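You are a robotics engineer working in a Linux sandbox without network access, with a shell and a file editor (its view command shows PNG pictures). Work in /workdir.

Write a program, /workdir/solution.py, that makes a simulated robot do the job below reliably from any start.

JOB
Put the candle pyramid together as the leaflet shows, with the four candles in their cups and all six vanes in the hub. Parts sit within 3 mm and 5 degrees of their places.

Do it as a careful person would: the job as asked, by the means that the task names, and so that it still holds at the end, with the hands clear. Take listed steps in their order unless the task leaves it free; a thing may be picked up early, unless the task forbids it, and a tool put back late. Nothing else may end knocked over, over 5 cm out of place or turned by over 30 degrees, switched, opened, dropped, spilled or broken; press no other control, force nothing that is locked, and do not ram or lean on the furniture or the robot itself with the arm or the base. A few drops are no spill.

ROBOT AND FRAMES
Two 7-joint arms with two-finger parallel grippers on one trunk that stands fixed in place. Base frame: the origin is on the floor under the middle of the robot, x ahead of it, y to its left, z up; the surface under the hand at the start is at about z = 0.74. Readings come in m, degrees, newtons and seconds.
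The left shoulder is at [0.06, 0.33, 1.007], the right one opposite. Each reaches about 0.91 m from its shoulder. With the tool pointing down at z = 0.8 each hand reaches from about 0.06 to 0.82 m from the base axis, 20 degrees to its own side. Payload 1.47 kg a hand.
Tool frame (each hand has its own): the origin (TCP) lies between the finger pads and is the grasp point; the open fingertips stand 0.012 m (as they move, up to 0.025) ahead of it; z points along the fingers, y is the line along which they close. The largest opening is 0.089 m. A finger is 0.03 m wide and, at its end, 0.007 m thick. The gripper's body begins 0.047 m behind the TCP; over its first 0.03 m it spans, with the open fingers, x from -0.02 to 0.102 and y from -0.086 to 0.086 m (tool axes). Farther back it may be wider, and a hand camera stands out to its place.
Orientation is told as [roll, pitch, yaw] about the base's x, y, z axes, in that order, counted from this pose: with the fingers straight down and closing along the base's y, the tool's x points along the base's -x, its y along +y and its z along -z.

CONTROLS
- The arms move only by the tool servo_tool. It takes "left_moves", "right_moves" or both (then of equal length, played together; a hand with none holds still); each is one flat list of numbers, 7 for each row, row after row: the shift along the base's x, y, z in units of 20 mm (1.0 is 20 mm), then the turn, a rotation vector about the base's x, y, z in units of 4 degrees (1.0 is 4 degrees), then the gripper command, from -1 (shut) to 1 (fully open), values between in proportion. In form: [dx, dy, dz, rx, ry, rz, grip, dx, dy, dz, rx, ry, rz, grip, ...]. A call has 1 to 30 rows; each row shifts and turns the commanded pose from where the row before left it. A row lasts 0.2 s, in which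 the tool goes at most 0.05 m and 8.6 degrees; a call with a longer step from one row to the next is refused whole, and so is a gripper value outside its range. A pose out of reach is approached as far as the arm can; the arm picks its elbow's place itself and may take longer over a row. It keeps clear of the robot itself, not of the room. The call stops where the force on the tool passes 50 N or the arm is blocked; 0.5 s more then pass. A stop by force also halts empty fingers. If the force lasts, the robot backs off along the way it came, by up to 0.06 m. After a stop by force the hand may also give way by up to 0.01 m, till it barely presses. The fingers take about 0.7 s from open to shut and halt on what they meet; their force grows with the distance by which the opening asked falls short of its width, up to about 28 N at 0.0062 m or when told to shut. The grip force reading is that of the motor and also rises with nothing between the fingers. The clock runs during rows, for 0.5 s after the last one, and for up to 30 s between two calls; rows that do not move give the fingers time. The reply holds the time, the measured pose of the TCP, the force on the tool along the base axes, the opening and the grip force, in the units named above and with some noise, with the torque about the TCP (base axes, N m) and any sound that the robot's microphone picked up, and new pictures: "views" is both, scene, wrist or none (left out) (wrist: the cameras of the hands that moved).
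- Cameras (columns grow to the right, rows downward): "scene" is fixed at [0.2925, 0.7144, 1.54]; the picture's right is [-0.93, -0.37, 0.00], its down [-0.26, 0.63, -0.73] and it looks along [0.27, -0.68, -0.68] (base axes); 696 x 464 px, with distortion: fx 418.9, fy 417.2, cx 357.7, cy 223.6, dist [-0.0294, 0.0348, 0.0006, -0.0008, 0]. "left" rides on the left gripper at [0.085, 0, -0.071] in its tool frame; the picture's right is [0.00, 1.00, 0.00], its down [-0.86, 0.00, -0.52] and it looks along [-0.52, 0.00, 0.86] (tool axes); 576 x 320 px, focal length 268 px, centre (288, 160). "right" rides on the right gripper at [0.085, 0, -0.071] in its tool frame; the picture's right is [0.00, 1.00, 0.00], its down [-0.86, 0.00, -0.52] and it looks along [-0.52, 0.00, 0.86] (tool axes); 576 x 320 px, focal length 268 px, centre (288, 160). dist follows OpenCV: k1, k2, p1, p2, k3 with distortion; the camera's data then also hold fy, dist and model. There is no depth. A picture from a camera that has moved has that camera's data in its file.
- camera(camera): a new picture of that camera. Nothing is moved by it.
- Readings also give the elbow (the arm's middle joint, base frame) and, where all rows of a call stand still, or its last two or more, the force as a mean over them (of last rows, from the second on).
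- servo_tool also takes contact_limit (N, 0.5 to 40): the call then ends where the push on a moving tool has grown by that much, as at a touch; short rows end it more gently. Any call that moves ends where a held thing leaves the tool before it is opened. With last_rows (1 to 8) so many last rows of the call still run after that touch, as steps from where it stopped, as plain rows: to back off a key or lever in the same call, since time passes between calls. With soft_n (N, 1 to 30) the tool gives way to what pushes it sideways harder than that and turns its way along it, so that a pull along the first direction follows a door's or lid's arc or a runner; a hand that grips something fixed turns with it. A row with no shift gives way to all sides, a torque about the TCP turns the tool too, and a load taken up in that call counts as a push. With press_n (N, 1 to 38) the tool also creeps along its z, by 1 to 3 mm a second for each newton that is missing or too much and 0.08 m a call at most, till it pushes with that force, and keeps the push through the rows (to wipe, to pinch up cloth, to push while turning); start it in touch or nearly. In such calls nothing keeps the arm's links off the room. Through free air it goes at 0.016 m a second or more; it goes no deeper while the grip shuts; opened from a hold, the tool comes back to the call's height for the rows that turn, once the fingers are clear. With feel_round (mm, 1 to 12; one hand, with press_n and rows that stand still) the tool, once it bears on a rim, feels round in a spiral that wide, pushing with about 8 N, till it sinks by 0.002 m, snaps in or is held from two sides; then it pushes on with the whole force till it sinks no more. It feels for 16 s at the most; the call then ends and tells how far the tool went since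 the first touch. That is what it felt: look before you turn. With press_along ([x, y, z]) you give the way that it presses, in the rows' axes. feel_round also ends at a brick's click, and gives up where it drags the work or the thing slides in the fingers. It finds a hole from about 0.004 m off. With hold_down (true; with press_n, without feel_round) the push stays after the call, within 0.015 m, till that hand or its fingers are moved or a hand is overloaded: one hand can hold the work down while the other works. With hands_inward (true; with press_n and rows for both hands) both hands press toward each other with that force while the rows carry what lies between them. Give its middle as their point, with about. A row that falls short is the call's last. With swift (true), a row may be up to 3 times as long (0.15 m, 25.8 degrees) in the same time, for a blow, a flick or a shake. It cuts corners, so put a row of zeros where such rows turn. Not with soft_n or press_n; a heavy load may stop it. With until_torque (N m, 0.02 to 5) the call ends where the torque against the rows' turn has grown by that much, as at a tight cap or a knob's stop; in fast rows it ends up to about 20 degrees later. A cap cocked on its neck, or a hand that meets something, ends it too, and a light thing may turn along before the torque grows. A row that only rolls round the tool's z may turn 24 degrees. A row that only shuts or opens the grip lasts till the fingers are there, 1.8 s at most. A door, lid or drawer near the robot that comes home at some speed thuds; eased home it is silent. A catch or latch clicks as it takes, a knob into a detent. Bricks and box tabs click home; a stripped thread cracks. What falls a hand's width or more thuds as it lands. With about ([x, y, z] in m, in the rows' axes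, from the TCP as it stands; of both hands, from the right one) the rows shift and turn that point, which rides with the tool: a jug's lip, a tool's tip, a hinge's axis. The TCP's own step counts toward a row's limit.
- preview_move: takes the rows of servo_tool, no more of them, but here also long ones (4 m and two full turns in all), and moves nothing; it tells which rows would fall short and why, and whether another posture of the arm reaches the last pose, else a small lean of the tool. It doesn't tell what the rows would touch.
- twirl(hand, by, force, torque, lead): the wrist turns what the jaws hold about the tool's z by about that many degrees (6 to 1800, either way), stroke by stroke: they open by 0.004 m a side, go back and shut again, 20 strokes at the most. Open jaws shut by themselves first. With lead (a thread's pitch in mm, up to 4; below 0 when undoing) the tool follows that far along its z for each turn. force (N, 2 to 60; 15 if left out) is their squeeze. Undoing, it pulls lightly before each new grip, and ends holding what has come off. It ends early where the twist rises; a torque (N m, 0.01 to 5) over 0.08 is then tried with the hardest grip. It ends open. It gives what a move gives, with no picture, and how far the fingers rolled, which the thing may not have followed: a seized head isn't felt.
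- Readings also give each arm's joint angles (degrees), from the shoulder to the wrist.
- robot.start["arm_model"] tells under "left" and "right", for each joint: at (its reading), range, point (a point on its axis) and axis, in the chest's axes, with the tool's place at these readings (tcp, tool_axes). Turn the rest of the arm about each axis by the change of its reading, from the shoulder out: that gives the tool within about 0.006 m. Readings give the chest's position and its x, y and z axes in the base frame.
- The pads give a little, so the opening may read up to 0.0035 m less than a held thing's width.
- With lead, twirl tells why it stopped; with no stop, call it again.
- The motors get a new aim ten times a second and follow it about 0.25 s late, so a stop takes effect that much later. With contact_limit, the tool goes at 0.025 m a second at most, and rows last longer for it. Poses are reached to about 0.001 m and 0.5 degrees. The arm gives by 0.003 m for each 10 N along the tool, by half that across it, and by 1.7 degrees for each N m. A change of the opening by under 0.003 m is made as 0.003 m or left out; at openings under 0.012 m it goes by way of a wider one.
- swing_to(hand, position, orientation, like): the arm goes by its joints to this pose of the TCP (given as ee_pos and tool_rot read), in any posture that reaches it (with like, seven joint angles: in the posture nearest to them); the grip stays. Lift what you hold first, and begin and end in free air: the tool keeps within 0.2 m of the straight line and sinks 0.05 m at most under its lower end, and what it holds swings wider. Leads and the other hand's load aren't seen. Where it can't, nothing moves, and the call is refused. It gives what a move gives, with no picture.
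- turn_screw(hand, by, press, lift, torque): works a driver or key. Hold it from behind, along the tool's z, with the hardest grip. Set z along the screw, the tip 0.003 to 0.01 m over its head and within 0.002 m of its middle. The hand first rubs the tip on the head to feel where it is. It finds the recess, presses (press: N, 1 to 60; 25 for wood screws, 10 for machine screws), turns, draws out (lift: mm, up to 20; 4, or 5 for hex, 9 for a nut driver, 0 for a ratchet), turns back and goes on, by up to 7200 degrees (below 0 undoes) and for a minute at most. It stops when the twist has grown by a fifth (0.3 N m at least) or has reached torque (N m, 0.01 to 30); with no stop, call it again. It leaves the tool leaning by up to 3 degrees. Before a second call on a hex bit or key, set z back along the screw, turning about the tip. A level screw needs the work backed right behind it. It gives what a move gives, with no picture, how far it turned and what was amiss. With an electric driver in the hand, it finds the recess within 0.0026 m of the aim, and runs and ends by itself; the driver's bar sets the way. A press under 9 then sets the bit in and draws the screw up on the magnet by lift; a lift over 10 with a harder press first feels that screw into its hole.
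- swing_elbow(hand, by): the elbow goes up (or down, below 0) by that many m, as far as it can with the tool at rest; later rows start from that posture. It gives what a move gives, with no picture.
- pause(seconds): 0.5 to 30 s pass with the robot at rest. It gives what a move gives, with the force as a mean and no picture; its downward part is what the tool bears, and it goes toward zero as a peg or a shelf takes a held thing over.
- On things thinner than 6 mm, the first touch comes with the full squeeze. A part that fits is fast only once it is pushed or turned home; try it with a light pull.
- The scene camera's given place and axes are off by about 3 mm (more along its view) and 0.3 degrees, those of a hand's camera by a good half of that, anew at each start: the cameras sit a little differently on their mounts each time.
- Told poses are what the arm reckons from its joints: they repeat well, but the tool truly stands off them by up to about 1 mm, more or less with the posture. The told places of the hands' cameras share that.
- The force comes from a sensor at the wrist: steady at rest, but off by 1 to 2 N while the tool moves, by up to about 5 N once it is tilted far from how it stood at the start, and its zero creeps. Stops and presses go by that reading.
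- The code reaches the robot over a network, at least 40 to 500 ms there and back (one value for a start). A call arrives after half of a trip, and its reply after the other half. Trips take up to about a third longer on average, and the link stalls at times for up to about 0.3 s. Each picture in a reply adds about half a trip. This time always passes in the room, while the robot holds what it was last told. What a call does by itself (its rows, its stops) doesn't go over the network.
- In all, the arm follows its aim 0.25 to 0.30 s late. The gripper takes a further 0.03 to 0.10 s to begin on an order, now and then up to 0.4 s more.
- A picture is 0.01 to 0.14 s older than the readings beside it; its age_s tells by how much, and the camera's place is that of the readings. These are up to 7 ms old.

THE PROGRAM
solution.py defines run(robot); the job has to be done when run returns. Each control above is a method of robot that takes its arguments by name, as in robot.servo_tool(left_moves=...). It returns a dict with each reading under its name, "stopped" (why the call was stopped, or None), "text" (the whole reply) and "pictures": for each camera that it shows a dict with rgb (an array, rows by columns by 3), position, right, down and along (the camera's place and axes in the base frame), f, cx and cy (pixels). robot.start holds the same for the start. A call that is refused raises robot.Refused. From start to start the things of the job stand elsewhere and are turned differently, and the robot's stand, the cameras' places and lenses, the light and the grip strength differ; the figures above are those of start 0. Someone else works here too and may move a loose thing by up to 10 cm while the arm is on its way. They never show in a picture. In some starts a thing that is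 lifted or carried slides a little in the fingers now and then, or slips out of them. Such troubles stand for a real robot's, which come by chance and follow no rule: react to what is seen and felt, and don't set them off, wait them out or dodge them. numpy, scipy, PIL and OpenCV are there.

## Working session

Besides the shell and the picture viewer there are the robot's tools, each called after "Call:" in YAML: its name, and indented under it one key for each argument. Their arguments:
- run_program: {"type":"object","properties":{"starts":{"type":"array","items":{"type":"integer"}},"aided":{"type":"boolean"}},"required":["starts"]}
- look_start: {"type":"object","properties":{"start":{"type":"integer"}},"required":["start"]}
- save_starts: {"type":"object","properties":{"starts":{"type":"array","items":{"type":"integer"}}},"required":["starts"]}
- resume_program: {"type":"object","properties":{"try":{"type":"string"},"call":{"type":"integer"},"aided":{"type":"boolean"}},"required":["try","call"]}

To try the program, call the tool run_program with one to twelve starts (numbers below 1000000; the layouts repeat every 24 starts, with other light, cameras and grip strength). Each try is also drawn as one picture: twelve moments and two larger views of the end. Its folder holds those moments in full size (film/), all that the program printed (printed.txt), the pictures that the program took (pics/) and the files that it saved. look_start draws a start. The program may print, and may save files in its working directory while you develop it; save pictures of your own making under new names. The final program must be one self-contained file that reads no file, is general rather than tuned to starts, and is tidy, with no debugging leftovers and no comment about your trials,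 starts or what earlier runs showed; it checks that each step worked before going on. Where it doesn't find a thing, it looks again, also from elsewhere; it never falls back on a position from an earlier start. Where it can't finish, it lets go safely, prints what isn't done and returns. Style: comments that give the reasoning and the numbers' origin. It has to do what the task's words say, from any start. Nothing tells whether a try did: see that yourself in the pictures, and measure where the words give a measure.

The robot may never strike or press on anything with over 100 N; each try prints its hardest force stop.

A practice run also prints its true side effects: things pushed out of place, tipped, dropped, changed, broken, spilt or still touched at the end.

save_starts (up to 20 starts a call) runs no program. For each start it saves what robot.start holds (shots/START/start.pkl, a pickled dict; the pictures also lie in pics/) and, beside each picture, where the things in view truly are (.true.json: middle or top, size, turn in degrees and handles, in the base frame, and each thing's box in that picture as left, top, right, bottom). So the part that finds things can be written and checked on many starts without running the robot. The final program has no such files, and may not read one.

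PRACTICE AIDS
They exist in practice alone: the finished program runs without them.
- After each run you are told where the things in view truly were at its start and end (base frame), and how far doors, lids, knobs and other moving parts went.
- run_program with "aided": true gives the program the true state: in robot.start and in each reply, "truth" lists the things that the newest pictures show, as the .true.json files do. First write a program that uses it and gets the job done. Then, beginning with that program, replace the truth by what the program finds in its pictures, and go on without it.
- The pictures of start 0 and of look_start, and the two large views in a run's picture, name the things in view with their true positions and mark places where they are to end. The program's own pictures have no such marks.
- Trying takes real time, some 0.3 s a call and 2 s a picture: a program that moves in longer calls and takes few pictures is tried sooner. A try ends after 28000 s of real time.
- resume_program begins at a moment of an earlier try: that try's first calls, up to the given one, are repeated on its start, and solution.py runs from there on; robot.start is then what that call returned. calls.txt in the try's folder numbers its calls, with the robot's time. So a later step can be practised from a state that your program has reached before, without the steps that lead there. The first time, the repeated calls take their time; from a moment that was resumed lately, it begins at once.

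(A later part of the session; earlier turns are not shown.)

```bash
cd /workdir && cat src/g_look.py
```

```text
# ---------------------------------------------------------------------------
# Looking: the survey of the mat, and close measurements of single parts.
# ---------------------------------------------------------------------------

LOOK_DOWN = frame(axes=np.array([[0, -1, 0], [-1, 0, 0], [0, 0, -1.0]]))
# Views that cover one half of the mat, each spot from several sides: the point looked
# at (x, y to the arm's side), the camera's distance, its azimuth and its lean.
SURVEY = [(0.36, 0.42, 0.45, 0, -18), (0.56, 0.44, 0.45, 0, -10), (0.76, 0.42, 0.46, 0, 3),
          (0.75, 0.14, 0.46, -15, 3), (0.55, 0.08, 0.45, -20, -12), (0.37, 0.12, 0.45, -15, -20)]
SECOND_LOOK = [(0.34, 0.3, 0.42, 30, -25), (0.6, 0.55, 0.44, 35, 5), (0.88, 0.5, 0.52, 15, 22),
               (0.9, 0.22, 0.54, -10, 24), (0.7, -0.02, 0.48, -35, 14), (0.4, -0.05, 0.44, -50, 8)]
# How loosely a seated part sits in its carrier, in its own axes. Holes are about 0.3 mm too wide.
PLAY = {"turntable": spread((0.3, 0.3, 0.7), (1, 1, 0)), "tree": spread((0.5, 0.5, 2), (1, 1, 0)),
        "pillar": spread((0.3, 0.3, 1), (0.4, 0.4, 0)), "bar": spread((0.7, 0.7, 1), (0.15, 0.15, 0.3)),
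        "candle": spread((1, 1, 2), (2, 2, 0)), "hub": spread((0.6, 0.6, 2), (1, 1, 5)),
        "vane": spread((0.4, 0.4, 2), (2, 2, 1.5)), "base": spread((2, 2, 0.8), (0.1, 0.1, 1.5))}
# A share of a part's edges. Shadow and blur hide up to half of them; grain and clutter mimic under a third.
CLEARLY_SHOWN = 0.4


def looking(target, distance, azimuth, lean):
    """The tool's pose when its camera looks at the target, leaning from straight down towards the azimuth."""
    return frame(target) @ turn("z", azimuth) @ turn("y", -lean) @ LOOK_DOWN @ shift(z=-distance) @ inverse(CAMERA)


def carriers(part):
    """The part and those under it, down to the base."""
    return [part] + (carriers(part.seat.carrier) if part.seat else [])


def displace(rig, part, pose):
    """Give a part a new pose; what it carries goes along."""
    motion = pose @ inverse(part.pose)
    for other in rig.parts:
        if part in carriers(other):
            other.pose = motion @ other.pose


def forget(rig, part):
    """Take a part off the list, with what it carried, so that the next survey searches for them."""
    rig.parts = [other for other in rig.parts if part not in carriers(other)]


def pinch(arm):
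    """The spot where the pads hold a part. It can slide between them and turn about their normal."""
    return arm.tool @ shift(z=fingertip(arm.opening) - 0.012)


def refit(rig, views, parts, reach=5):
    """Fit these parts together to the pictures and correct their poses. Returns for each part
    how well the pictures show its edges (0 to 1), or None where it is hidden.

    The first picture counts as exact; the others may be off as a whole, as the arms'
    readings are. So the parts' places to each other come out better than their places in the room.
    """
    motions = []  # for each: a frame as it stands, where it is expected, and how far it may be from there
    for part in parts:
        holder = next((arm for arm in rig.arms if arm.held is part), None)
        if holder:
            sigma = spread(3, 6) if holder.grip.rough else spread((2, 0.3, 2), (0.5, 1, 0.5))
            motions.append((pinch(holder), pinch(holder), sigma))
        elif part.seat:
            if part.kind in (*ROUND, "hub"):
                part.seat.local = part.seat.local @ turn("z", heading(inverse(part.seat.pose) @ part.pose))
            motions.append((part.pose, part.seat.pose, PLAY[part.kind]))
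        elif part.kind == "base":
            motions.append((part.pose, shift(*part.pose[:2, 3], TABLE) @ turn("z", heading(part.pose)), PLAY["base"]))
        else:
            tips = 2 if part.kind == "turntable" or (part.kind == "vane" and tilt(part.pose) > 10) else 0.3
            motions.append((frame(part.middle), frame(part.middle), spread((2.5, 2.5, 0.7), (tips, tips, 2.5))))
    motions += [(frame(parts[0].middle), frame(parts[0].middle), spread(0.8, 0.1))] * (len(views) - 1)
    origins, pivots, sigmas = zip(*motions)
    undo = [inverse(origin) for origin in origins]

    def motion(indices, unknowns):
        total = np.eye(4)
        for k in indices:
            total = pivots[k] @ nudge(unknowns[6 * k:6 * k + 6]) @ undo[k] @ total
        return total

    def chain(part):
        return [parts.index(link) for link in carriers(part) if link in parts]

    sightings = [Sighting(view, part.shape, lambda u, links=chain(part) + [len(parts) + v - 1] * (v > 0), pose=part.pose:
                          motion(links, u) @ pose, rig.blockers(part))
                 for v, view in enumerate(views) for part in parts]
    start = np.concatenate([as_step(inverse(pivot) @ origin) for pivot, origin in zip(pivots, origins)])
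    fit = fit_edges(sightings, np.concatenate(sigmas), reach, start)
    for part, pose in [(part, motion(chain(part), fit.unknowns) @ part.pose) for part in rig.parts]:
        part.pose = pose
    for arm in rig.arms:
        if arm.held:
            arm.hold = inverse(arm.tool) @ arm.held.pose
    shown = [fit.shown[fit.owners % len(parts) == k] for k in range(len(parts))]
    fitted(rig, views, parts, fit, shown)  #D
    return {part: edges.mean() if len(edges) > 20 else None for part, edges in zip(parts, shown)}


def best_guess(rig, views, parts, guesses, pivot, sigma):
    """Of these motions of the frame `pivot`, the one that lays the most of the parts' edges on
    the pictures, after a fit. The first guess, the likeliest, has a head start."""
    def fit_from(guess):
        return fit_edges([Sighting(view, part.shape, lambda u, part=part: pivot @ guess @ nudge(u) @ inverse(pivot) @ part.pose,
                                   rig.blockers(*parts)) for view in views for part in parts], sigma, reach=7)

    fits = [fit_from(guess) for guess in guesses]
    index = int(np.argmax([fit.support + 0.04 * (fit is fits[0]) for fit in fits]))
    dbg("      guess", parts[0].kind, fmt(guesses[index] @ nudge(fits[index].unknowns)), [round(float(fit.support), 2) for fit in fits][:12])  #D
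    return pivot @ guesses[index] @ nudge(fits[index].unknowns) @ inverse(pivot)


def find_rotor(rig, views):
    """The hub turns at a touch. The colour of its vanes tells roughly where to, else its slots do."""
    hub, vanes = rig.one("hub"), [vane for vane in rig.all_of("vane") if vane.seat]
    held = [(arm.held.shape, arm.held.pose) for arm in rig.arms if arm.held]

    def colour(angle):
        motion = hub.pose @ turn("z", angle) @ inverse(hub.pose)
        return sum(fill(views, Part("vane", motion @ vane.pose), held) for vane in vanes)

    angles = sorted(range(4, 360, 4), key=colour)[-4:] if vanes else range(6, 60, 6)
    motion = best_guess(rig, views, [hub] + vanes, [turn("z", angle) for angle in (0, *angles)], hub.pose,
                        spread(1.5, (0.5, 0.5, 4)))
    displace(rig, hub, hub.pose @ turn("z", heading(inverse(hub.pose) @ motion @ hub.pose)))


def find_in_hand(rig, arm, views):
    """Search for a held part that has slid down or swung round between the pads."""
    down = inverse(arm.tool)[:3, :3] @ -UP * (1, 0, 1)
    # From one guess to the next its far end moves by 5 mm, which a fit can bridge.
    length = np.linalg.norm(carry(arm.held.pose, arm.held.shape.corners) - pinch(arm)[:3, 3], axis=1).max()
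    guesses = [frame(down * slide) @ turn("y", swing * sign) for slide in (0, 0.007, 0.014)
               for swing in np.arange(0, 36, np.degrees(0.005 / length)) for sign in (1, -1)[:1 + (swing > 0)]]
    motion = best_guess(rig, views, [arm.held], guesses, pinch(arm), spread((3, 0.5, 3), (1, 4, 1)))
    arm.held.pose = motion @ arm.held.pose
    arm.hold = inverse(arm.tool) @ arm.held.pose


def borne_out(rig, views, part, support):
    """Whether a part's edges and colour are where they should be. What is hidden is taken on trust."""
    return support is None or (support > CLEARLY_SHOWN and fill(views, part, rig.blockers(part)) > 0.45)


def clearly_gone(rig, views, part, support):
    return support is not None and support < 0.3 and fill(views, part, rig.blockers(part)) < 0.4


def settle(part):
    """One picture tells distance poorly, but a loose part lies on the mat or stands square in the rack."""
    racked = shift(*part.pose[:2, 3], TABLE) @ turn("z", heading(part.pose)) @ RACKED
    if tilt(part.pose) > 10 and abs(over_mat(part)) < 0.0035:
        part.pose = shift(z=-over_mat(part)) @ part.pose
    elif part.kind == "vane" and tilt(part.pose) < 10 and gap(part.pose, racked) < 0.005:
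        part.pose = racked


def viewpoints(rig, arm, points, other_tools, distances=(0.18, 0.23, 0.3)):
    """Tool poses from which the arm's camera sees these points well, the best first. They keep clear
    of the other hand at each of `other_tools`. They look along the line that its fingers close on,
    which shows what its own camera can't: how far away things are, and how a held part has swung."""
    centre, other = points.mean(axis=0), rig.other(arm)
    tools = np.array([looking(centre, distance, azimuth, lean) for distance in distances
                      for azimuth in range(0, 360, 15) for lean in (-75, -65, -50, -35, 0, 20)])
    eyes = (tools @ CAMERA)[:, :3, 3]
    prices = 15 * np.linalg.norm(eyes - centre, axis=1) - 4 * np.abs(unit(eyes - centre) @ other.tool[:3, 1])
    strain = arm.posture(tools).strain
    prices += 2 * strain ** 2
    for tool in other_tools:
        fit = np.isfinite(prices) & (strain < 0.9)
        spare = np.zeros(len(tools))
        spare[fit] = rig.room(arm, tools[fit], FULL_OPENING, other_tool=(tool, other.opening))
        prices[spare < 0.012] = np.inf
    best = [index for (index,) in ranked(prices)[:60]]
    for index in best:
        hidden = np.zeros(len(points), bool)
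        for shape, pose in rig.blockers() + other.outline:
            hidden |= shape.hides(carry(inverse(pose), points), carry(inverse(pose), eyes[index]))
        prices[index] += 8 * hidden.mean()
    return tools[sorted(best, key=lambda index: prices[index])]


def watch(rig, arm, points, *others):
    """Bring the free hand's camera to bear on the points. Tells whether it could."""
    if any(rig.try_travel(arm, tool, FULL_OPENING) for tool in viewpoints(rig, arm, points, *others)[:5]):
        return True
    rig.park(arm)
    return False


def look_over(rig, spots):
    """Pictures of the mat from each free hand, taken from higher up where the pyramid is in the way."""
    views = {arm: [] for arm in rig.arms if not arm.held}
    for arm in rig.arms:
        rig.park(arm)
    for arm in views:
        rig.set_opening(arm, FULL_OPENING)
        for x, y, distance, azimuth, lean in spots:
            for more in (0, 0.04, 0.08):
                tool = looking((x, y * arm.side, TABLE), distance + more, azimuth * arm.side, lean)
                if rig.room(arm, tool[None], FULL_OPENING)[0] > 0.02 and rig.try_travel(arm, tool):
                    views[arm].append(rig.snap(arm))
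                    break
        rig.park(arm)
    return views


def calibrate(rig, by_arm):
    """Find how each camera sits on its hand."""
    for views in by_arm.values():
        fit_mount(views)
    base, quality = Search(Votes(sum(by_arm.values(), [])), "base").best([])
    for arm, views in by_arm.items():
        arm.mount, fit = fit_mount(views, base if quality > 1 else None)
        dbg("mount", arm.name, fmt(arm.mount), "%.2f" % fit.support)  #D


def still_there(rig, votes, part):
    views = [view for view in votes.nearest_views(part, rig.blockers(part)) if np.linalg.norm(view.eye - part.middle) < 0.6]
    if views and part.kind == "hub" and part.seat:
        find_rotor(rig, views)
    # Seated parts hide each other from above; they are checked from close by while the work goes on.
    if not views or part.seat or any(arm.held is part for arm in rig.arms):
        return True
    return borne_out(rig, views, part, refit(rig, views, [part], reach=4)[part])


def survey(rig):
    """Bring the list of things up to date: keep those that are still there, and search for the rest."""
    views = []
    for spots in (SURVEY, SECOND_LOOK):
        by_arm = look_over(rig, spots)
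        if rig.mat is None:
            calibrate(rig, by_arm)
        views += sum(by_arm.values(), [])
        votes = Votes(views)
        rig.mat = rig.mat or votes.mat_corners()
        votes.claim_beyond(*rig.mat)
        for base in rig.all_of("base"):
            if not still_there(rig, votes, base):
                found, quality = Search(votes, "base").best([])
                if quality > 0.7:
                    displace(rig, base, max(found.pose @ spins("bar"), key=lambda pose: pose[:3, 0] @ base.pose[:3, 0]))
        known = rig.all_of("leaflet", "base") or list(filter(None, [votes.leaflet()]))
        # A part may have been missed because its holder was placed wrongly, so a second look finds these anew.
        trusted = rig.all_of(*STEPS, *HOLDERS) if spots is SURVEY else rig.all_of(*STEPS)
        known += [part for part in trusted if still_there(rig, votes, part)]
        [dbg("   GONE", part.kind, part.middle.round(3)) for part in rig.parts if part not in known]  #D
        take_stock(votes, known)
        rig.parts = known
        for part in rig.all_of(*STEPS):
            settle(part)
        if all(len(rig.all_of(kind)) >= count for kind, count in KIT.items()):
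            break
```

```bash
cd /workdir && cat src/h_work.py
```

```text
# ---------------------------------------------------------------------------
# Handling the parts.
# ---------------------------------------------------------------------------

def backed_off(tool, distance=STAND_OFF):
    return tool @ shift(z=-distance)


def steps_along(way, size):
    """Offsets that cover this way in even steps of at most this size."""
    count = int(np.linalg.norm(way) / size) + 1
    return np.outer(np.arange(1, count + 1) / count, way)


def close_on(rig, arm, part, grip):
    """Go in along the fingers and close them. The part is then counted as held."""
    tool = part.pose @ grip.tool
    rig.straight(arm, backed_off(tool, 0.035))
    if rig.feel(arm, steps_along((tool - arm.tool)[:3, 3], 0.003)) and gap(arm.tool, tool) > 0.003:
        rig.straight(arm, backed_off(tool))
        raise Trouble(f"the {arm.name} hand met something on its way to the {part.kind}")
    rig.set_opening(arm, 0)
    # The reading may be up to 3.5 mm under the true width.
    spare = 0.012 if grip.rough else 0.0015
    if not max(grip.width - 0.003 - spare, MM) < arm.opening < grip.width + spare:
        rig.set_opening(arm, grip.opening)
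        rig.straight(arm, backed_off(tool))
        raise Trouble(f"the {arm.name} hand didn't get hold of the {part.kind}")
    arm.held, arm.grip, arm.hold = part, grip, inverse(arm.tool) @ part.pose
    if not grip.rough:  # the pads have moved it into the middle between them
        arm.hold = shift(y=-(arm.hold @ grip.tool)[1, 3]) @ arm.hold


def let_go(rig, arm, opening):
    arm.held = None
    rig.set_opening(arm, opening)
    rig.straight(arm, backed_off(arm.tool), 0.008, slack=STAND_OFF / 2)


def check_hold(rig, arm, views, others=()):
    """Measure how the held part lies in the fingers, together with these other parts."""
    part = arm.held
    support = refit(rig, views, [part, *others], reach=10)
    if (support[part] or 0) < 0.6:
        hold = arm.hold
        find_in_hand(rig, arm, views)
        slipped = refit(rig, views, [part, *others])
        if (slipped[part] or 0) > (support[part] or 0) + 0.08:  # among so many guesses, one may fit a little better by chance
            support = slipped
        else:
            arm.hold, part.pose = hold, arm.tool @ hold
    if (support[part] or 0) < CLEARLY_SHOWN:
        raise Trouble(f"the {part.kind} isn't in the fingers as it should be")
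    return support


def pick(rig, arm, part, grip):
    """Close on a part and lift it. If it jams and brings its holder along, both are put back."""
    in_holder, before = over_mat(part) > 0.003, rig.load_on(arm)
    close_on(rig, arm, part, grip)
    rig.straight(arm, shift(z=LIFT) @ arm.tool, 0.008)
    weight = rig.load_on(arm) - before
    dbg("   weight %s %.2f" % (part.kind, weight), in_holder)  #D
    # The rack weighs 2.2 N, the turntable and the hub 0.8 N, the other parts less; the reading is good to 0.5 N.
    if in_holder and weight > (1.2 if part.kind == "vane" else 1.8):
        rig.feel(arm, steps_along(-UP * LIFT, 0.002))
        let_go(rig, arm, grip.opening)
        raise Trouble(f"the {part.kind} has jammed in its holder")


def approach(rig, plan):
    """Bring the hand to where it can go straight in for the plan's grip, if there is a free way."""
    rig.park(rig.other(plan.arm))
    tool = plan.part.pose @ plan.grip.tool
    return rig.try_travel(plan.arm, backed_off(tool), plan.grip.opening, then=tool)


def take_up(rig, parts, plans_for):
    """Pick one of these parts up, by the first of `plans_for(parts)` that has a free way. A close
    picture is taken first; where it shows the part lying otherwise, the plans are made anew."""
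    views, part = [], None
    for _ in range(5):
        plans = plans_for(parts)
        if not plans:
            break
        plan = next((plan for plan in plans if approach(rig, plan)), None)
        if not plan:
            continue  # those that had no way now cost more, so others come up
        views = [rig.snap(plan.arm)] + (views if plan.part is part else [])
        arm, part, grip = plan.arm, plan.part, plan.grip
        dbg("take", part.kind, arm.name, "price %.1f" % plan.price, "grip", fmt(grip.tool), "w %.0f" % (grip.width * 1000), "second" * bool(plan.second), "stop" * (plan.stop is not None))  #D
        rig.failures.append((arm, part.pose @ grip.tool))  # until it has proved good
        if not borne_out(rig, views, part, refit(rig, views, [part], reach=8)[part]):
            raise Trouble(f"the {part.kind} isn't where it was seen")
        settle(part)
        for rise in (0, MM):
            raised = replace(grip, tool=inverse(part.pose) @ shift(z=rise) @ part.pose @ grip.tool)
            if np.isfinite(station_costs(rig, arm, part, part.pose[None], [raised], LIFT)[0, 0]):
                pick(rig, arm, part, raised)
                return plan
    raise Trouble(f"found no way to take up the {parts[0].kind}")


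def pass_on(rig, giver, second):
    """Hand the held part to the other hand, which takes it with the grip `second`."""
    part, taker = giver.held, rig.other(giver)
    for pose in itertools.islice(meetings(rig, part, giver, giver.grip_now, second), 8):
        giving, taking = pose @ giver.grip_now.tool, pose @ second.tool
        rig.park(taker)
        if rig.try_travel(giver, giving, then=backed_off(giving)) \
                and rig.try_travel(taker, backed_off(taking), second.opening, then=taking):
            break
    else:
        raise Trouble(f"found no place to hand the {part.kind} over")
    check_hold(rig, giver, [rig.snap(taker), rig.snap(giver)])
    if hands_apart(giver.grip_now, second) < 0:
        raise Trouble(f"the {part.kind} has slid too far to be handed over")
    close_on(rig, taker, part, second)
    let_go(rig, giver, giver.grip.opening)
    return taker


def lay_down(rig, arm, poses):
    """Put the held part down at the handiest of these poses."""
    part, grip = arm.held, arm.grip_now
    # With the fingertips right down at the mat, the part is let go from a little higher.
    for above in (0.002, 0.006, 0.015):
        prices = station_costs(rig, arm, part, shift(z=above) @ poses, [grip], LIFT)[0]
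        for (index,) in ranked(prices)[:5]:
            if rig.try_travel(arm, shift(z=LIFT) @ poses[index] @ grip.tool, then=poses[index] @ grip.tool):
                rig.feel(arm, steps_along(-UP * (LIFT - 0.008), 0.003)) or rig.feel(arm, steps_along(-UP * 0.009, MM))
                rig.straight(arm, shift(z=MM) @ arm.tool)
                part.pose = poses[index]
                let_go(rig, arm, grip.opening)
                views = [rig.snap(arm)]
                if not borne_out(rig, views, part, refit(rig, views, [part], reach=8)[part]):
                    raise Trouble(f"the {part.kind} has rolled over where it was laid down")
                return settle(part)
    raise Trouble(f"found no place to lay the {part.kind} down")


def way_in(rig, part, seat, height):
    """The part's pose at this height over its seat."""
    pose = seat.pose @ shift(z=height)
    if part.kind == "bar":
        # Until the bar is on, the shaft may lean. The bar goes over its top
        # where it is, and sets it upright before it comes to the tenons.
        shaft = rig.one("turntable").pose
        crossing = carry(shaft, (0, 0, pose[2, 3] - shaft[2, 3]))
        pose[:2, 3] += (crossing - pose[:3, 3])[:2] * np.clip((height - 0.025) / 0.03, 0, 1)
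    return pose


def sits(part, seat):
    """The task's 3 mm and 5 degrees."""
    return gap(part.pose, seat.pose) < 0.003 and tilt(inverse(seat.pose) @ part.pose) < 5


def go_to_seat(rig, arm):
    """Bring the held part over the handiest free seat."""
    part, seats = arm.held, free_seats(rig, arm.held.kind)
    # Of a part that is the same upside down, the end away from the hand is called its foot.
    ends = arm.hold @ symmetries(part.kind)[::len(spins(part.kind))]
    arm.hold = max(ends, key=lambda hold: np.linalg.norm(hold[:3, 3]))
    part.pose = arm.tool @ arm.hold
    prices = seat_costs(rig, arm, part, seats, [arm.grip_now])[0]
    for s, t in ranked(prices)[:6]:
        seat = replace(seats[s], local=seats[s].local @ spins(part.kind)[t])
        if rig.try_travel(arm, way_in(rig, part, seat, seat.depth + HOVER) @ inverse(arm.hold), then=seat.pose @ inverse(arm.hold)):
            return seat
    raise Trouble(f"found no way to a seat for the {part.kind}")


class Seating:
    """Putting the held part into a seat, while the other hand watches from the side."""
    # Beside the seat's carriers, these seated parts show where it is, or must be there for it.
    LANDMARKS = {"bar": ("turntable", "pillar"), "vane": ("vane",)}

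    def __init__(self, rig, arm):
        self.rig, self.arm, self.part, watcher = rig, arm, arm.held, rig.other(arm)
        rig.park(watcher)
        self.seat = seat = go_to_seat(rig, arm)
        self.marks = carriers(seat.carrier) + [part for part in rig.all_of(*self.LANDMARKS.get(self.part.kind, ())) if part.seat]
        edges = np.vstack([carry(part.pose, np.vstack([part.shape.points, part.shape.surface[0][:200]]))
                           for part in [self.part] + self.marks])
        round_mouth = edges[np.argsort(np.linalg.norm(edges - carry(seat.pose, (0, 0, seat.depth + 0.01)), axis=1))[:240:2]]
        home = self.tool_at(0)
        stations = [arm.tool, *glide(arm.tool, home, step=0.02), *glide(home, backed_off(home), step=0.025)]
        self.eyes = [arm] + [watcher] * watch(rig, watcher, round_mouth, stations)

    def tool_at(self, height):
        return way_in(self.rig, self.part, self.seat, height) @ inverse(self.arm.hold)

    def measure(self, search=False):
        views = [self.rig.snap(eye) for eye in self.eyes]
        if search and self.part.kind == "vane":
            find_rotor(self.rig, views)
        support = check_hold(self.rig, self.arm, views, self.marks)
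        carrier = self.seat.carrier
        if support[carrier] is not None and support[carrier] < CLEARLY_SHOWN:
            raise Trouble(f"the {carrier.kind} isn't where it was")
        for mark in self.marks[len(carriers(carrier)):]:
            if clearly_gone(self.rig, views, mark, support[mark]):
                forget(self.rig, mark)
                raise Trouble(f"a {mark.kind} has left its seat")

    def line_up(self):
        """Come to 5 mm over the mouth, and look again until that changes little. Tells whether it got there."""
        for degrees in (1, 1, 2, 3):
            self.rig.straight(self.arm, self.tool_at(self.seat.depth + 0.005), 0.006)
            self.measure()
            error = as_step(inverse(self.part.pose) @ way_in(self.rig, self.part, self.seat, self.seat.depth + 0.005))
            if np.linalg.norm(error[:2]) < 0.002 and np.linalg.norm(error[3:]) < np.radians(degrees):
                return True
        return False

    def lower(self, limit):
        """Feel the way down, in rows of 1 mm where a touch is likely: at the mouth, at the bar's
        tenons and at the bottom. The arm lands less exactly when it also turns, so it doesn't."""
        likely = [self.seat.depth - MM, 0.0] + [(PILLAR_TENON - 2) * MM] * (self.part.kind == "bar")
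        heights = [self.seat.depth + 0.004]
        while heights[-1] > -0.003:
            heights.append(heights[-1] - (MM if min(abs(heights[-1] - height) for height in likely) < 0.0055 else 0.003))
        offsets = [(way_in(self.rig, self.part, self.seat, height) - self.part.pose)[:3, 3] for height in heights]
        self.rig.feel(self.arm, offsets, limit)
        dbg("   lowered:", fmt(inverse(self.seat.pose) @ self.part.pose), "F", self.arm.force.round(1))  #D
        # A part that is let go under load may jump out again.
        self.rig.feel(self.arm, [UP * MM / 2, UP * MM])

    def put_in(self):
        """Tells whether the part is in; if not, it is over the seat again."""
        self.measure(search=True)
        if gap(self.arm.tool, self.tool_at(self.seat.depth + HOVER)) > 0.015:
            return False  # the seat has moved, or the part has slid: plan the way anew
        self.rig.failures.append((self.arm, self.tool_at(0)))  # until it has proved good
        for limit in (4.0, 6.0, 8.0):  # newtons; a part that is a little off needs a push to slide down the chamfer
            if not self.line_up():
                break
            self.lower(limit)
            self.measure()
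            dbg("   measured", fmt(inverse(self.seat.pose) @ self.part.pose), "F", self.arm.force.round(1))  #D
            if sits(self.part, self.seat):
                self.rig.failures.pop()
                return True
            self.draw_out(0.005)
        self.draw_out(HOVER)
        return False

    def draw_out(self, over_mouth):
        rise = self.seat.depth + over_mouth - (inverse(self.seat.pose) @ self.part.pose)[2, 3]
        self.rig.straight(self.arm, frame(self.seat.pose[:3, 2] * rise) @ self.arm.tool, 0.006)

    def stays(self):
        views = [self.rig.snap(eye) for eye in self.eyes]
        self.part.pose = self.seat.pose
        if self.part.kind in ("hub", "vane"):
            find_rotor(self.rig, views)
        support = refit(self.rig, views, [self.part] + self.marks, reach=8)[self.part]
        dbg("   SEATED", self.part.kind, fmt(inverse(self.seat.pose) @ self.part.pose), support)  #D
        return (support is None or support > CLEARLY_SHOWN) and sits(self.part, self.seat)

    def leave(self):
        """Let go, and see that the part stays; in doubt, look from elsewhere too."""
        if self.part.kind == "vane":
            self.seat.local = self.seat.local @ DROOP
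        self.part.seat = self.seat
        let_go(self.rig, self.arm, self.arm.grip.release)
        if not self.stays():
            watch(self.rig, self.arm, carry(self.seat.pose, self.part.shape.surface[0][:120]), [self.rig.other(self.arm).tool])
            if not self.stays():
                self.part.seat = None
                raise Trouble(f"the {self.part.kind} hasn't stayed in its seat")


def seat_part(rig, arm):
    for _ in range(3):
        seating = Seating(rig, arm)
        if seating.put_in():
            return seating.leave()
    raise Trouble(f"the {arm.held.kind} wouldn't go into its seat")


def carry_out(rig, parts, plans_for):
    plan = take_up(rig, parts, plans_for)
    attempt = rig.failures[-1]
    if plan.stop is not None:
        check_hold(rig, plan.arm, [rig.snap(plan.arm)])
        lay_down(rig, plan.arm, plan.stop[None])
    else:
        seat_part(rig, pass_on(rig, plan.arm, plan.second) if plan.second else plan.arm)
    rig.failures = [failure for failure in rig.failures if failure is not attempt]


# ---------------------------------------------------------------------------
# The job.
# ---------------------------------------------------------------------------

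def missing(rig):
    """How many parts of each kind aren't in the pyramid yet, in the leaflet's order."""
    counts = {kind: KIT[kind] - sum(bool(part.seat) for part in rig.all_of(kind)) for kind in STEPS}
    return {kind: count for kind, count in counts.items() if count}


def put_away(rig, arm):
    lay_down(rig, arm, mat_poses(rig, arm.held))


def make_room(rig):
    """Fetch the vanes that the finished pyramid would put out of reach."""
    for vane in rig.all_of("vane"):
        if early_move(rig, vane):
            carry_out(rig, [vane], lambda parts: early_move(rig, *parts))


def next_part(rig, setbacks):
    """Take the leaflet's next step, or bring its part nearer to it."""
    kind = next(iter(missing(rig)))
    loose = [part for part in rig.all_of(kind) if not part.seat]
    holder = next((arm for arm in rig.arms if arm.held), None)
    if not rig.all_of("base") or not loose:
        raise Trouble(f"can't find the {kind if rig.all_of('base') else 'base'}")
    if holder and holder.held.kind == kind and holder.grip.release and setbacks % 2:
        seat_part(rig, holder)
    elif holder:
        put_away(rig, holder)
    elif kind == "turntable" and not rig.room_made:
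        make_room(rig)
        rig.room_made = True
    else:
        carry_out(rig, loose, Planner(rig, loose[0], free_seats(rig, kind)).plans)


def inspect(rig):
    """Look the finished pyramid over from both sides. A part that no picture shows is to be done again."""
    parts, verdicts = rig.all_of("base", *STEPS), []
    for arm in rig.arms:
        rig.park(rig.other(arm))
        for kinds in (("hub", "vane"), ("candle", "tree")):
            points = np.vstack([carry(part.pose, part.shape.surface[0][:30]) for part in rig.all_of(*kinds)])
            if watch(rig, arm, points, [rig.other(arm).tool], (0.28, 0.34)):
                views = [rig.snap(arm)]
                find_rotor(rig, views)
                verdicts.append(refit(rig, views, parts))
    for part in parts:
        supports = [verdict[part] for verdict in verdicts if verdict[part] is not None]
        dbg("   inspected", part.kind, np.round(supports, 2), part.seat and fmt(inverse(part.seat.pose) @ part.pose))  #D
        if supports and max(supports) < CLEARLY_SHOWN:
            if part.seat:
                forget(rig, part)
            raise Trouble(f"the {part.kind} isn't in its place")


def assemble(rig):
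    """Work through the leaflet. After any trouble the mat is surveyed again, since things may
    have moved. Ten setbacks with no part gained mean that trying on won't help."""
    setbacks, best, surveyed = 0, sum(KIT.values()), False
    surveyed = rig.mat is not None  #D
    while setbacks < 10:
        checkpoint(rig)  #D
        try:
            if not surveyed:
                survey(rig)
                surveyed = True
            if not missing(rig):
                return inspect(rig)
            next_part(rig, setbacks)
        except (Trouble, rig.robot.Refused) as trouble:
            print(f"Setback: {trouble}.")
            dbg("TROUBLE", trouble)  #D
            setbacks, surveyed = setbacks + 1, False
        if sum(missing(rig).values()) < best:
            setbacks, best = 0, sum(missing(rig).values())


def set_down(rig, arm):
    """The last resort for a held part: lower it till it touches something, and let go."""
    rig.feel(arm, steps_along(-UP * max(over_mat(arm.held), MM), 0.003))
    let_go(rig, arm, arm.grip.opening)


def wind_up(rig):
    """Leave both hands empty and clear of the work, and tell how the job stands."""
    for arm in rig.arms:
        for way in (put_away, set_down):
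            with contextlib.suppress(Trouble, rig.robot.Refused):
                if arm.held:
                    way(rig, arm)
    for arm in rig.arms:
        with contextlib.suppress(Trouble, rig.robot.Refused):
            rig.park(arm)
    undone = ", ".join(f"{count} x {kind}" for kind, count in missing(rig).items())
    print(f"Not done; still to be put in: {undone}." if undone else "The candle pyramid is put together.")


def run(robot):
    rig = Rig(robot)
    with contextlib.suppress(Trouble, robot.Refused):  # the planned ways may still work from where the arms are
        rig.unwind()
    try:
        assemble(rig)
    finally:
        wind_up(rig)
```

```bash
cd /workdir && cat src/f_plan.py
```

```text
# ---------------------------------------------------------------------------
# Planning: which hand takes a part, how, and which seat it goes to.
# ---------------------------------------------------------------------------

# The leaflet's steps in their order: what carries the part, its poses there, how far it slides in.
BAR_SEAT = SOCKET_TOP + PILLAR_LENGTH - 2 * PILLAR_TENON
SHAFT_OVER_BAR = BASE_TOP + SHAFT_LENGTH - BAR_SEAT
STEPS = {
    "turntable": ("base", [shift(z=BASE_TOP * MM)], BEARING_TOP - BASE_TOP),
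    "tree": ("turntable", [shift(z=COLLAR_TOP * MM)], SHAFT_LENGTH - COLLAR_TOP),
    "pillar": ("base", [frame(np.r_[at, SOCKET_TOP - PILLAR_TENON] * MM) for at in SOCKETS], PILLAR_TENON),
    "bar": ("base", [shift(z=BAR_SEAT * MM)], SHAFT_OVER_BAR),
    "candle": ("base", [frame(np.r_[at, BASE_TOP] * MM) for at in CUPS], CUP_TOP - BASE_TOP),
    # The bar guides the shaft's top, and is much easier to see than the shaft itself.
    "hub": ("bar", [shift(z=(SHAFT_OVER_BAR - HUB_BORE) * MM)], HUB_BORE),
    "vane": ("hub", [turn("z", angle) @ shift(SLOT_RADIUS * MM, 0, HUB_TOP * MM) for angle in range(0, 360, 60)],
             VANE_TENON)}
STAND_OFF = 0.06  # the fingers come and go along this straight way
HOVER = 0.025  # a part is brought this far over its seat's mouth, and lifted as far clear of a holder
LIFT = 0.022 + HOVER  # the turntable stands deepest in its holder


def free_seats(rig, kind):
    carrier, poses, depth = STEPS[kind]
    taken = [part.seat.local for part in rig.all_of(kind) if part.seat]
    return [Seat(rig.one(carrier), pose, depth * MM) for pose in poses if all(gap(pose, other) > 0.01 for other in taken)]


@functools.lru_cache(maxsize=None)
def spins(kind):
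    """The turns about its z that make no difference to a part in its seat or in the fingers."""
    return np.array([turn("z", angle) for angle in range(0, 360, {"vane": 360, "bar": 180}.get(kind, 15))])


@functools.lru_cache(maxsize=None)
def symmetries(kind):
    """Pillars and the bar are also the same upside down."""
    middle = frame(SHAPES[kind].middle)
    flipped = middle @ turn("x", 180) @ inverse(middle) @ spins(kind)
    return np.concatenate([spins(kind), flipped]) if kind in ("pillar", "bar") else spins(kind)


@dataclass(eq=False)
class Grip:
    tool: np.ndarray  # the tool's pose in the part's frame
    width: float  # of the part between the pads
    opening: float  # of the fingers as they come to it
    release: float  # and as they leave it in its seat; None if it can't be seated with this grip
    price: float
    rough: bool = False  # the pads don't lie flat on it, so it may turn as they close

    def spun(self, spin):
        return replace(self, tool=spin @ self.tool)

    def clears(self, shape):
        """Whether the open hand stays off the part itself."""
        hand = hand_spheres(round(self.opening, 3))
        return np.all(shape.distance(carry(self.tool, hand[:, :3]), np.full(len(hand), 0.06)) > hand[:, 3] + 0.002)


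def grip_at(tips, lean, width, spare, release, price, within=np.eye(4)):
    """A grip that closes along y of the frame `within`, with the middle of the fingertips
    at `tips` (x and z, mm) and the fingers leaning from straight down towards +x."""
    tool = shift(tips[0] * MM, 0, tips[1] * MM) @ turn("y", -lean) @ TOOL_DOWN @ shift(z=-fingertip(width * MM))
    return Grip(within @ tool, width * MM, (width + spare) * MM, release and (width + release) * MM, price)


def corner_offsets(lean):
    """How far a corner of the 30 mm wide fingertip lies beside and under its middle."""
    return 15 * abs(np.cos(np.radians(lean))), 15 * abs(np.sin(np.radians(lean)))


def round_grips(low, width, lying_height, leans=range(-45, 61, 15)):
    """Grips on a round part that reach down to z = low. The more the fingers lean, the farther
    past the axis they go, except for a part that lies on the mat: there they stop short of it."""
    for lean in leans:
        beside, under = corner_offsets(lean)
        past = np.sign(lean) * (abs(lean) / 3 - 15 + beside)
        # Fingers that lean forwards hide the part's foot from their own camera.
        yield grip_at((past, low + under), lean, width, 22, 18, (max(lean, 0) / 60) ** 2 + (lean / 90) ** 2)
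    for lean in (-60, 45, 60, 75, 90):
        beside, under = corner_offsets(lean)
        yield grip_at((np.sign(lean) * (lying_height - 2 - beside), low + under), lean, width, 22, 18, 3.0)


def bar_grips():
    """Beside the middle hole, where the shaft comes through."""
    for x, lean in itertools.product((-40, 40), range(-45, 61, 15)):
        yield grip_at((x, 2.5 + corner_offsets(lean)[1]), lean, 23.6, 22, 18, (lean / 40) ** 2)


def vane_grips():
    """A vane goes into the hub held by its block. One that lies on its side
    is taken by the blade and passed to the other hand."""
    for side, lean in itertools.product((1, -1), range(-45, 46, 15)):
        facing, under = turn("z", 90 - 90 * side), corner_offsets(lean)[1]
        # The fingers must fit between the blade's root and the blocks of the next vanes.
        for outward in (0.5, 2.5):
            yield grip_at((side * outward + 0.12 * lean, 3 + under), lean, 12, 16, 4, (lean / 35) ** 2, facing)
        for edge, x, depth in itertools.product((90, -90), (60, 78), (-4, 2)):
            across = BLADE @ shift(x * MM) @ turn("x", edge) @ facing
            yield grip_at((0, under - depth), lean, 2, 13, None, 0.3 - depth / 10 + (lean / 45) ** 2, across)


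@functools.lru_cache(maxsize=None)
def grips(kind):
    # The heights leave the pads on the widest stretch near each part's top. The
    # tree is held from the side, because the shaft comes up through its tip.
    found = {"turntable": round_grips(178, 6, 9), "tree": round_grips(36.5, 32, 14, (-60, -45, -35, 50, 60, 70)),
             "pillar": round_grips(116, 18, 9), "candle": round_grips(38, 14, 7), "hub": round_grips(26, 19.6, 14),
             "bar": bar_grips(), "vane": vane_grips()}[kind]
    return [grip for grip in found if grip.clears(SHAPES[kind])]


def rough_grips(rig, part, count=60000):
    """Grips drawn at random for a part that lies awkwardly. The fingers come from above and stay
    off the mat; their pads meet the part at two opposite spots, well inside their edges."""
    if tilt(part.pose) < 10 and over_mat(part) > 0.003:
        return []  # a part that is taken askew jams in its holder
    random = np.random.default_rng(0)
    points, normals = carry(part.pose, part.shape.surface[0]), part.shape.surface[1] @ part.pose[:3, :3].T
    chosen = random.choice(len(points), count)
    y = unit(normals[chosen] + random.normal(0, 0.2, (count, 3))) * random.choice((-1, 1), (count, 1))
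    z = unit(y * y[:, 2:] - UP)
    lean = np.radians(random.uniform(-60, 60, (count, 1)))
    z = np.cos(lean) * z + np.sin(lean) * np.cross(y, z)
    tips = np.tile(np.eye(4), (count, 1, 1))
    tips[:, :3, :3] = np.stack([np.cross(y, z), y, z], axis=2)
    tips[:, :3, 3] = points[chosen] + tips[:, :3, 0] * random.uniform(-0.013, 0.013, (count, 1)) + z * 0.012
    tips = tips[np.abs(y[:, 2]) < 0.7]
    tips = tips[np.min([arm.posture(tips @ shift(z=-0.025)).strain for arm in rig.arms], axis=0) < 1][:4000]

    def between_pads(pose, inset):
        local = carry(inverse(pose), points)
        return local[(np.abs(local[:, 0]) < 0.015 - inset) & (local[:, 2] < -inset) & (local[:, 2] > inset - 0.04)]

    found = []
    for pose in tips:
        across = between_pads(pose, 0)[:, 1]
        corners = list(itertools.product((-0.015, 0.015), (across.min() - 0.013, across.max() + 0.013), [0]))
        pose = shift(z=max(0, TABLE + 0.0012 - carry(pose, corners)[:, 2].min())) @ pose
        inner, outer = between_pads(pose, 0.0015), between_pads(pose, -0.0015)
        if len(inner) < 20:
            continue
        low, high = inner[:, 1].min(), inner[:, 1].max()
        sides = inner[inner[:, 1] < low + 0.001][:, ::2], inner[inner[:, 1] > high - 0.001][:, ::2]
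        askew = cdist(*sides).min() / (high - low + 0.002)
        if askew < 0.3 and np.ptp(outer[:, 1]) - 0.003 < high - low < 0.06:
            width = np.ceil((high - low) / 0.003) * 0.003  # few sizes, so that many are checked at once
            tool = inverse(part.pose) @ pose @ shift(y=(low + high) / 2, z=-fingertip(width))
            price = 2 + 5 * askew + 4 / np.sqrt(min(map(len, sides)))
            found.append(Grip(tool, width, width + 0.011, None, price, rough=True))
    return [grip for grip in found if grip.clears(part.shape)]


def station_costs(rig, arm, part, poses, choices, lift, releasing=False):
    """What it costs to take or leave the part at each pose (columns) with each grip (rows),
    coming straight along the fingers and lifting straight up, the other arm at rest."""
    prices = np.zeros((len(choices), len(poses)))
    tools = poses[None] @ np.array([grip.tool for grip in choices]).reshape(-1, 1, 4, 4)
    shut = np.array([grip.width for grip in choices])
    wide = np.array([grip.release if releasing else grip.opening for grip in choices])
    stages = [(tools, wide), (tools, shut)]
    stages += [(tools @ shift(z=-STAND_OFF * share), wide) for share in (1, 0.6, 0.3)]
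    stages += [(shift(z=lift * share) @ tools, shut) for share in (1, 0.6, 0.3)]
    for stage, openings in stages:
        for opening in set(openings):
            open_ones = np.isfinite(prices) & (openings == opening)[:, None]
            if open_ones.any():
                price = rig.cost(arm, stage[open_ones], opening, ignore=[part],
                                 other_tool=(rig.other(arm).rest, FULL_OPENING))
                prices[open_ones] = np.maximum(prices[open_ones], price)
    return prices + 3 * rig.times_failed(arm, tools)


def seat_costs(rig, arm, part, seats, choices):
    """Costs by grip, seat and spin."""
    poses = np.concatenate([seat.pose @ spins(part.kind) for seat in seats])
    prices = station_costs(rig, arm, part, poses, choices, seats[0].depth + HOVER, releasing=True)
    return prices.reshape(len(choices), len(seats), -1)


def ranked(prices):
    """The indices of the finite prices, the cheapest first."""
    order = np.argsort(prices, axis=None, kind="stable")[:np.isfinite(prices).sum()]
    return list(zip(*np.unravel_index(order, prices.shape)))


def hands_apart(first, second):
    """The spare room between two open hands on one part, the second also on its way in."""
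    a, b = hand_spheres(round(first.opening, 3)), hand_spheres(round(second.opening, 3))
    need = (a[:, 3] + a[:, 4])[:, None] + b[:, 3] + b[:, 4]
    return min((cdist(carry(first.tool @ shift(z=-out), a[:, :3]), carry(second.tool @ shift(z=-back), b[:, :3]))
                - need).min() for out, back in ((0, 0), (0, 0.025), (0.025, 0)))


def meetings(rig, part, giver, first, second):
    """Poses of the part at which one hand can pass it to the other, the best first.
    They are low and away from the pyramid, so that a part that slips does no harm."""
    taker, base = rig.other(giver), rig.one("base").pose[:2, 3]
    spots = np.array(list(itertools.product((0.3, 0.38, 0.46, 0.54), np.arange(-0.24, 0.25, 0.08), (0.92, 1.0, 1.1))))
    spots = spots[np.linalg.norm(spots[:, :2] - base, axis=1) > 0.17]
    turns = Rotation.random(300, random_state=0).as_matrix()
    poses = np.tile(np.eye(4), (len(spots) * len(turns), 1, 1))
    poses[:, :3, 3], poses[:, :3, :3] = np.repeat(spots, len(turns), axis=0), np.tile(turns, (len(spots), 1, 1))
    poses = poses @ frame(-part.shape.middle)
    pairs = ((giver, first), (taker, second))
    for arm, grip in pairs:  # the fingers point down or level, never back at their own shoulder
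        along = (poses @ grip.tool)[:, :3, 2]
        poses = poses[(along[:, 2] < 0.1) & (along[:, 1] * arm.side < 0.3) & (along[:, 0] > -0.4)]
    prices = 4 * (poses[:, 2, 3] - 0.9)
    for arm, grip in pairs:
        for back in (0, STAND_OFF):
            strain = arm.posture(poses @ grip.tool @ shift(z=-back)).strain
            prices += np.where(strain < 0.85, strain ** 2, np.inf)
    wanted = min(0.015, hands_apart(first, second) - 0.001)
    for (index,) in ranked(prices)[:100]:
        pose = poses[index]
        if all(rig.room(arm, np.array([pose @ grip.tool, pose @ grip.tool @ shift(z=-STAND_OFF)]), grip.opening,
                        ignore=[part], other_tool=(pose @ theirs.tool, theirs.opening)).min() > wanted
               for (arm, grip), (_, theirs) in (pairs, pairs[::-1])):
            yield pose


def mat_poses(rig, part):
    """Poses in which the part would lie firmly on a free spot of the mat, away from its edges."""
    poses = np.array([shift(x, y, TABLE) @ turn("z", angle) @ frame(-carry(rest, part.shape.middle) * (1, 1, 0)) @ rest
                      for x in np.arange(max(0.32, rig.mat[0][0] + 0.08), 0.7, 0.07) for y in np.arange(-0.4, 0.41, 0.08)
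                      for rest in FIRM.get(part.kind, [FLAT]) for angle in range(0, 360, 30)])
    points = np.array([carry(pose, part_spheres(part.kind)) for pose in poses])
    spare = np.full(points.shape[:2], np.inf)
    for other in rig.parts:
        if other is not part:
            local = carry(inverse(other.pose), points.reshape(-1, 3))
            spare = np.minimum(spare, other.shape.distance(local, np.full(len(local), 0.03)).reshape(spare.shape))
    return poses[spare.min(axis=1) > 0.025]


@dataclass
class Plan:
    price: float
    part: Part
    arm: Arm
    grip: Grip
    second: Grip = None  # the other hand's grip, if the part is passed on
    stop: np.ndarray = None  # its pose on the mat, if it is first laid down somewhere handier


class Planner:
    """Ways to bring a part to one of the free seats for its kind."""
    PASSING, LAYING_DOWN = 2.5, 4.0  # the prices of these detours

    def __init__(self, rig, part, seats):
        """Without seats, every grip that a part can be seated with is taken to work."""
        self.rig, self.kind = rig, part.kind
        finals = [grip for grip in grips(part.kind) if grip.release]
        self.placing = {arm: dict(zip(finals, seat_costs(rig, arm, part, seats, finals).min(axis=(1, 2))
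                                      if seats else np.zeros(len(finals)))) for arm in rig.arms}

    def takes(self, part, pose, rough=False):
        """(price, arm, grip, turn) for each way of taking the part up from this pose, the best first."""
        choices, turns = (rough_grips(self.rig, part), [np.eye(4)]) if rough else (grips(self.kind), symmetries(self.kind))
        found = []
        for arm in self.rig.arms:
            prices = station_costs(self.rig, arm, part, pose @ turns, choices, LIFT)
            found += [(prices[g, t] + choices[g].price, arm, choices[g], turns[t]) for g, t in ranked(prices)]
        return sorted(found, key=lambda take: take[0])

    def direct(self, part, takes):
        return [Plan(price + self.placing[arm].get(grip, np.inf), part, arm, grip.spun(spin))
                for price, arm, grip, spin in takes]

    def passed(self, part, takes, under):
        """The best plan with a handover that costs less than `under`, in a list."""
        options = []
        for price, arm, grip, spin in takes[:60]:
            seconds = sorted(((cost + second.price, second) for second, cost in self.placing[self.rig.other(arm)].items()),
                             key=lambda pair: pair[0])
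            options += [Plan(price + cost + self.PASSING, part, arm, grip.spun(spin), second.spun(other_spin))
                        for cost, second in seconds[:12] if price + cost + self.PASSING < under
                        for other_spin in spins(self.kind)[::1 + len(spins(self.kind)) // 8]]
        roomy = (plan for plan in sorted(options, key=lambda plan: plan.price)[:3000]
                 if hands_apart(plan.grip, plan.second) > 0.003)
        workable = (plan for plan in itertools.islice(roomy, 25)
                    if next(meetings(self.rig, part, plan.arm, plan.grip, plan.second), None) is not None)
        return list(itertools.islice(workable, 1))

    def from_pose(self, part, pose, under=np.inf):
        """The takes at this pose, and the plans that need no stop on the mat."""
        takes = self.takes(part, pose)
        found = self.direct(part, takes)
        return takes, found + self.passed(part, takes, min([under] + [plan.price for plan in found]))

    def laid_down(self, part, takes, under):
        """A plan with a stop on the mat that costs less than `under`, in a list."""
        poses = mat_poses(self.rig, part)
        random, found = np.random.default_rng(len(self.rig.failures)), []
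        for price, arm, grip, spin in takes[:18:6]:
            putting = station_costs(self.rig, arm, part, shift(z=0.002) @ poses, [grip], LIFT)[0] + price + self.LAYING_DOWN
            # The easiest spots are much alike, so chance spreads the ones that are tried.
            for (index,) in ranked(putting + random.uniform(0, 3, len(poses)))[:12]:
                if putting[index] < under:
                    onward = self.from_pose(part, poses[index], under - putting[index])[1]
                    total = putting[index] + min((plan.price for plan in onward), default=np.inf)
                    if total < under:
                        under, found = total, [Plan(total, part, arm, grip.spun(spin), stop=poses[index])]
        return found

    def plans(self, parts):
        """The best few plans for any of these parts. Detours are looked at when nothing is easy."""
        found, takes = [], {}

        def cheapest():
            return min((plan.price for plan in found), default=np.inf)

        for part in parts:
            takes[part], more = self.from_pose(part, part.pose, cheapest())
            found += more
        for part in parts:
            if cheapest() > 7:
                rough = self.takes(part, part.pose, rough=True)
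                ways = sorted(takes[part] + rough, key=lambda take: take[0])
                found += self.passed(part, rough, cheapest())
                found += self.laid_down(part, ways, cheapest())
        return sorted((plan for plan in found if plan.price < np.inf), key=lambda plan: plan.price)[:12]


def early_move(rig, part):
    """A plan that lays a part somewhere handier, if the finished pyramid would stand in its way."""
    planner, pyramid = Planner(rig, part, []), Part("pyramid", rig.one("base").pose)

    def ways():
        found = planner.takes(part, part.pose)
        if not found or found[0][0] > 5:
            found = sorted(found + planner.takes(part, part.pose, rough=True), key=lambda take: take[0])
        return found

    now = ways()
    rig.parts.append(pyramid)
    later = ways()
    hindered = now and (not later or later[0][0] > now[0][0] + 3)
    found = planner.laid_down(part, now, np.inf) if hindered else []
    rig.parts.remove(pyramid)
    return found
```

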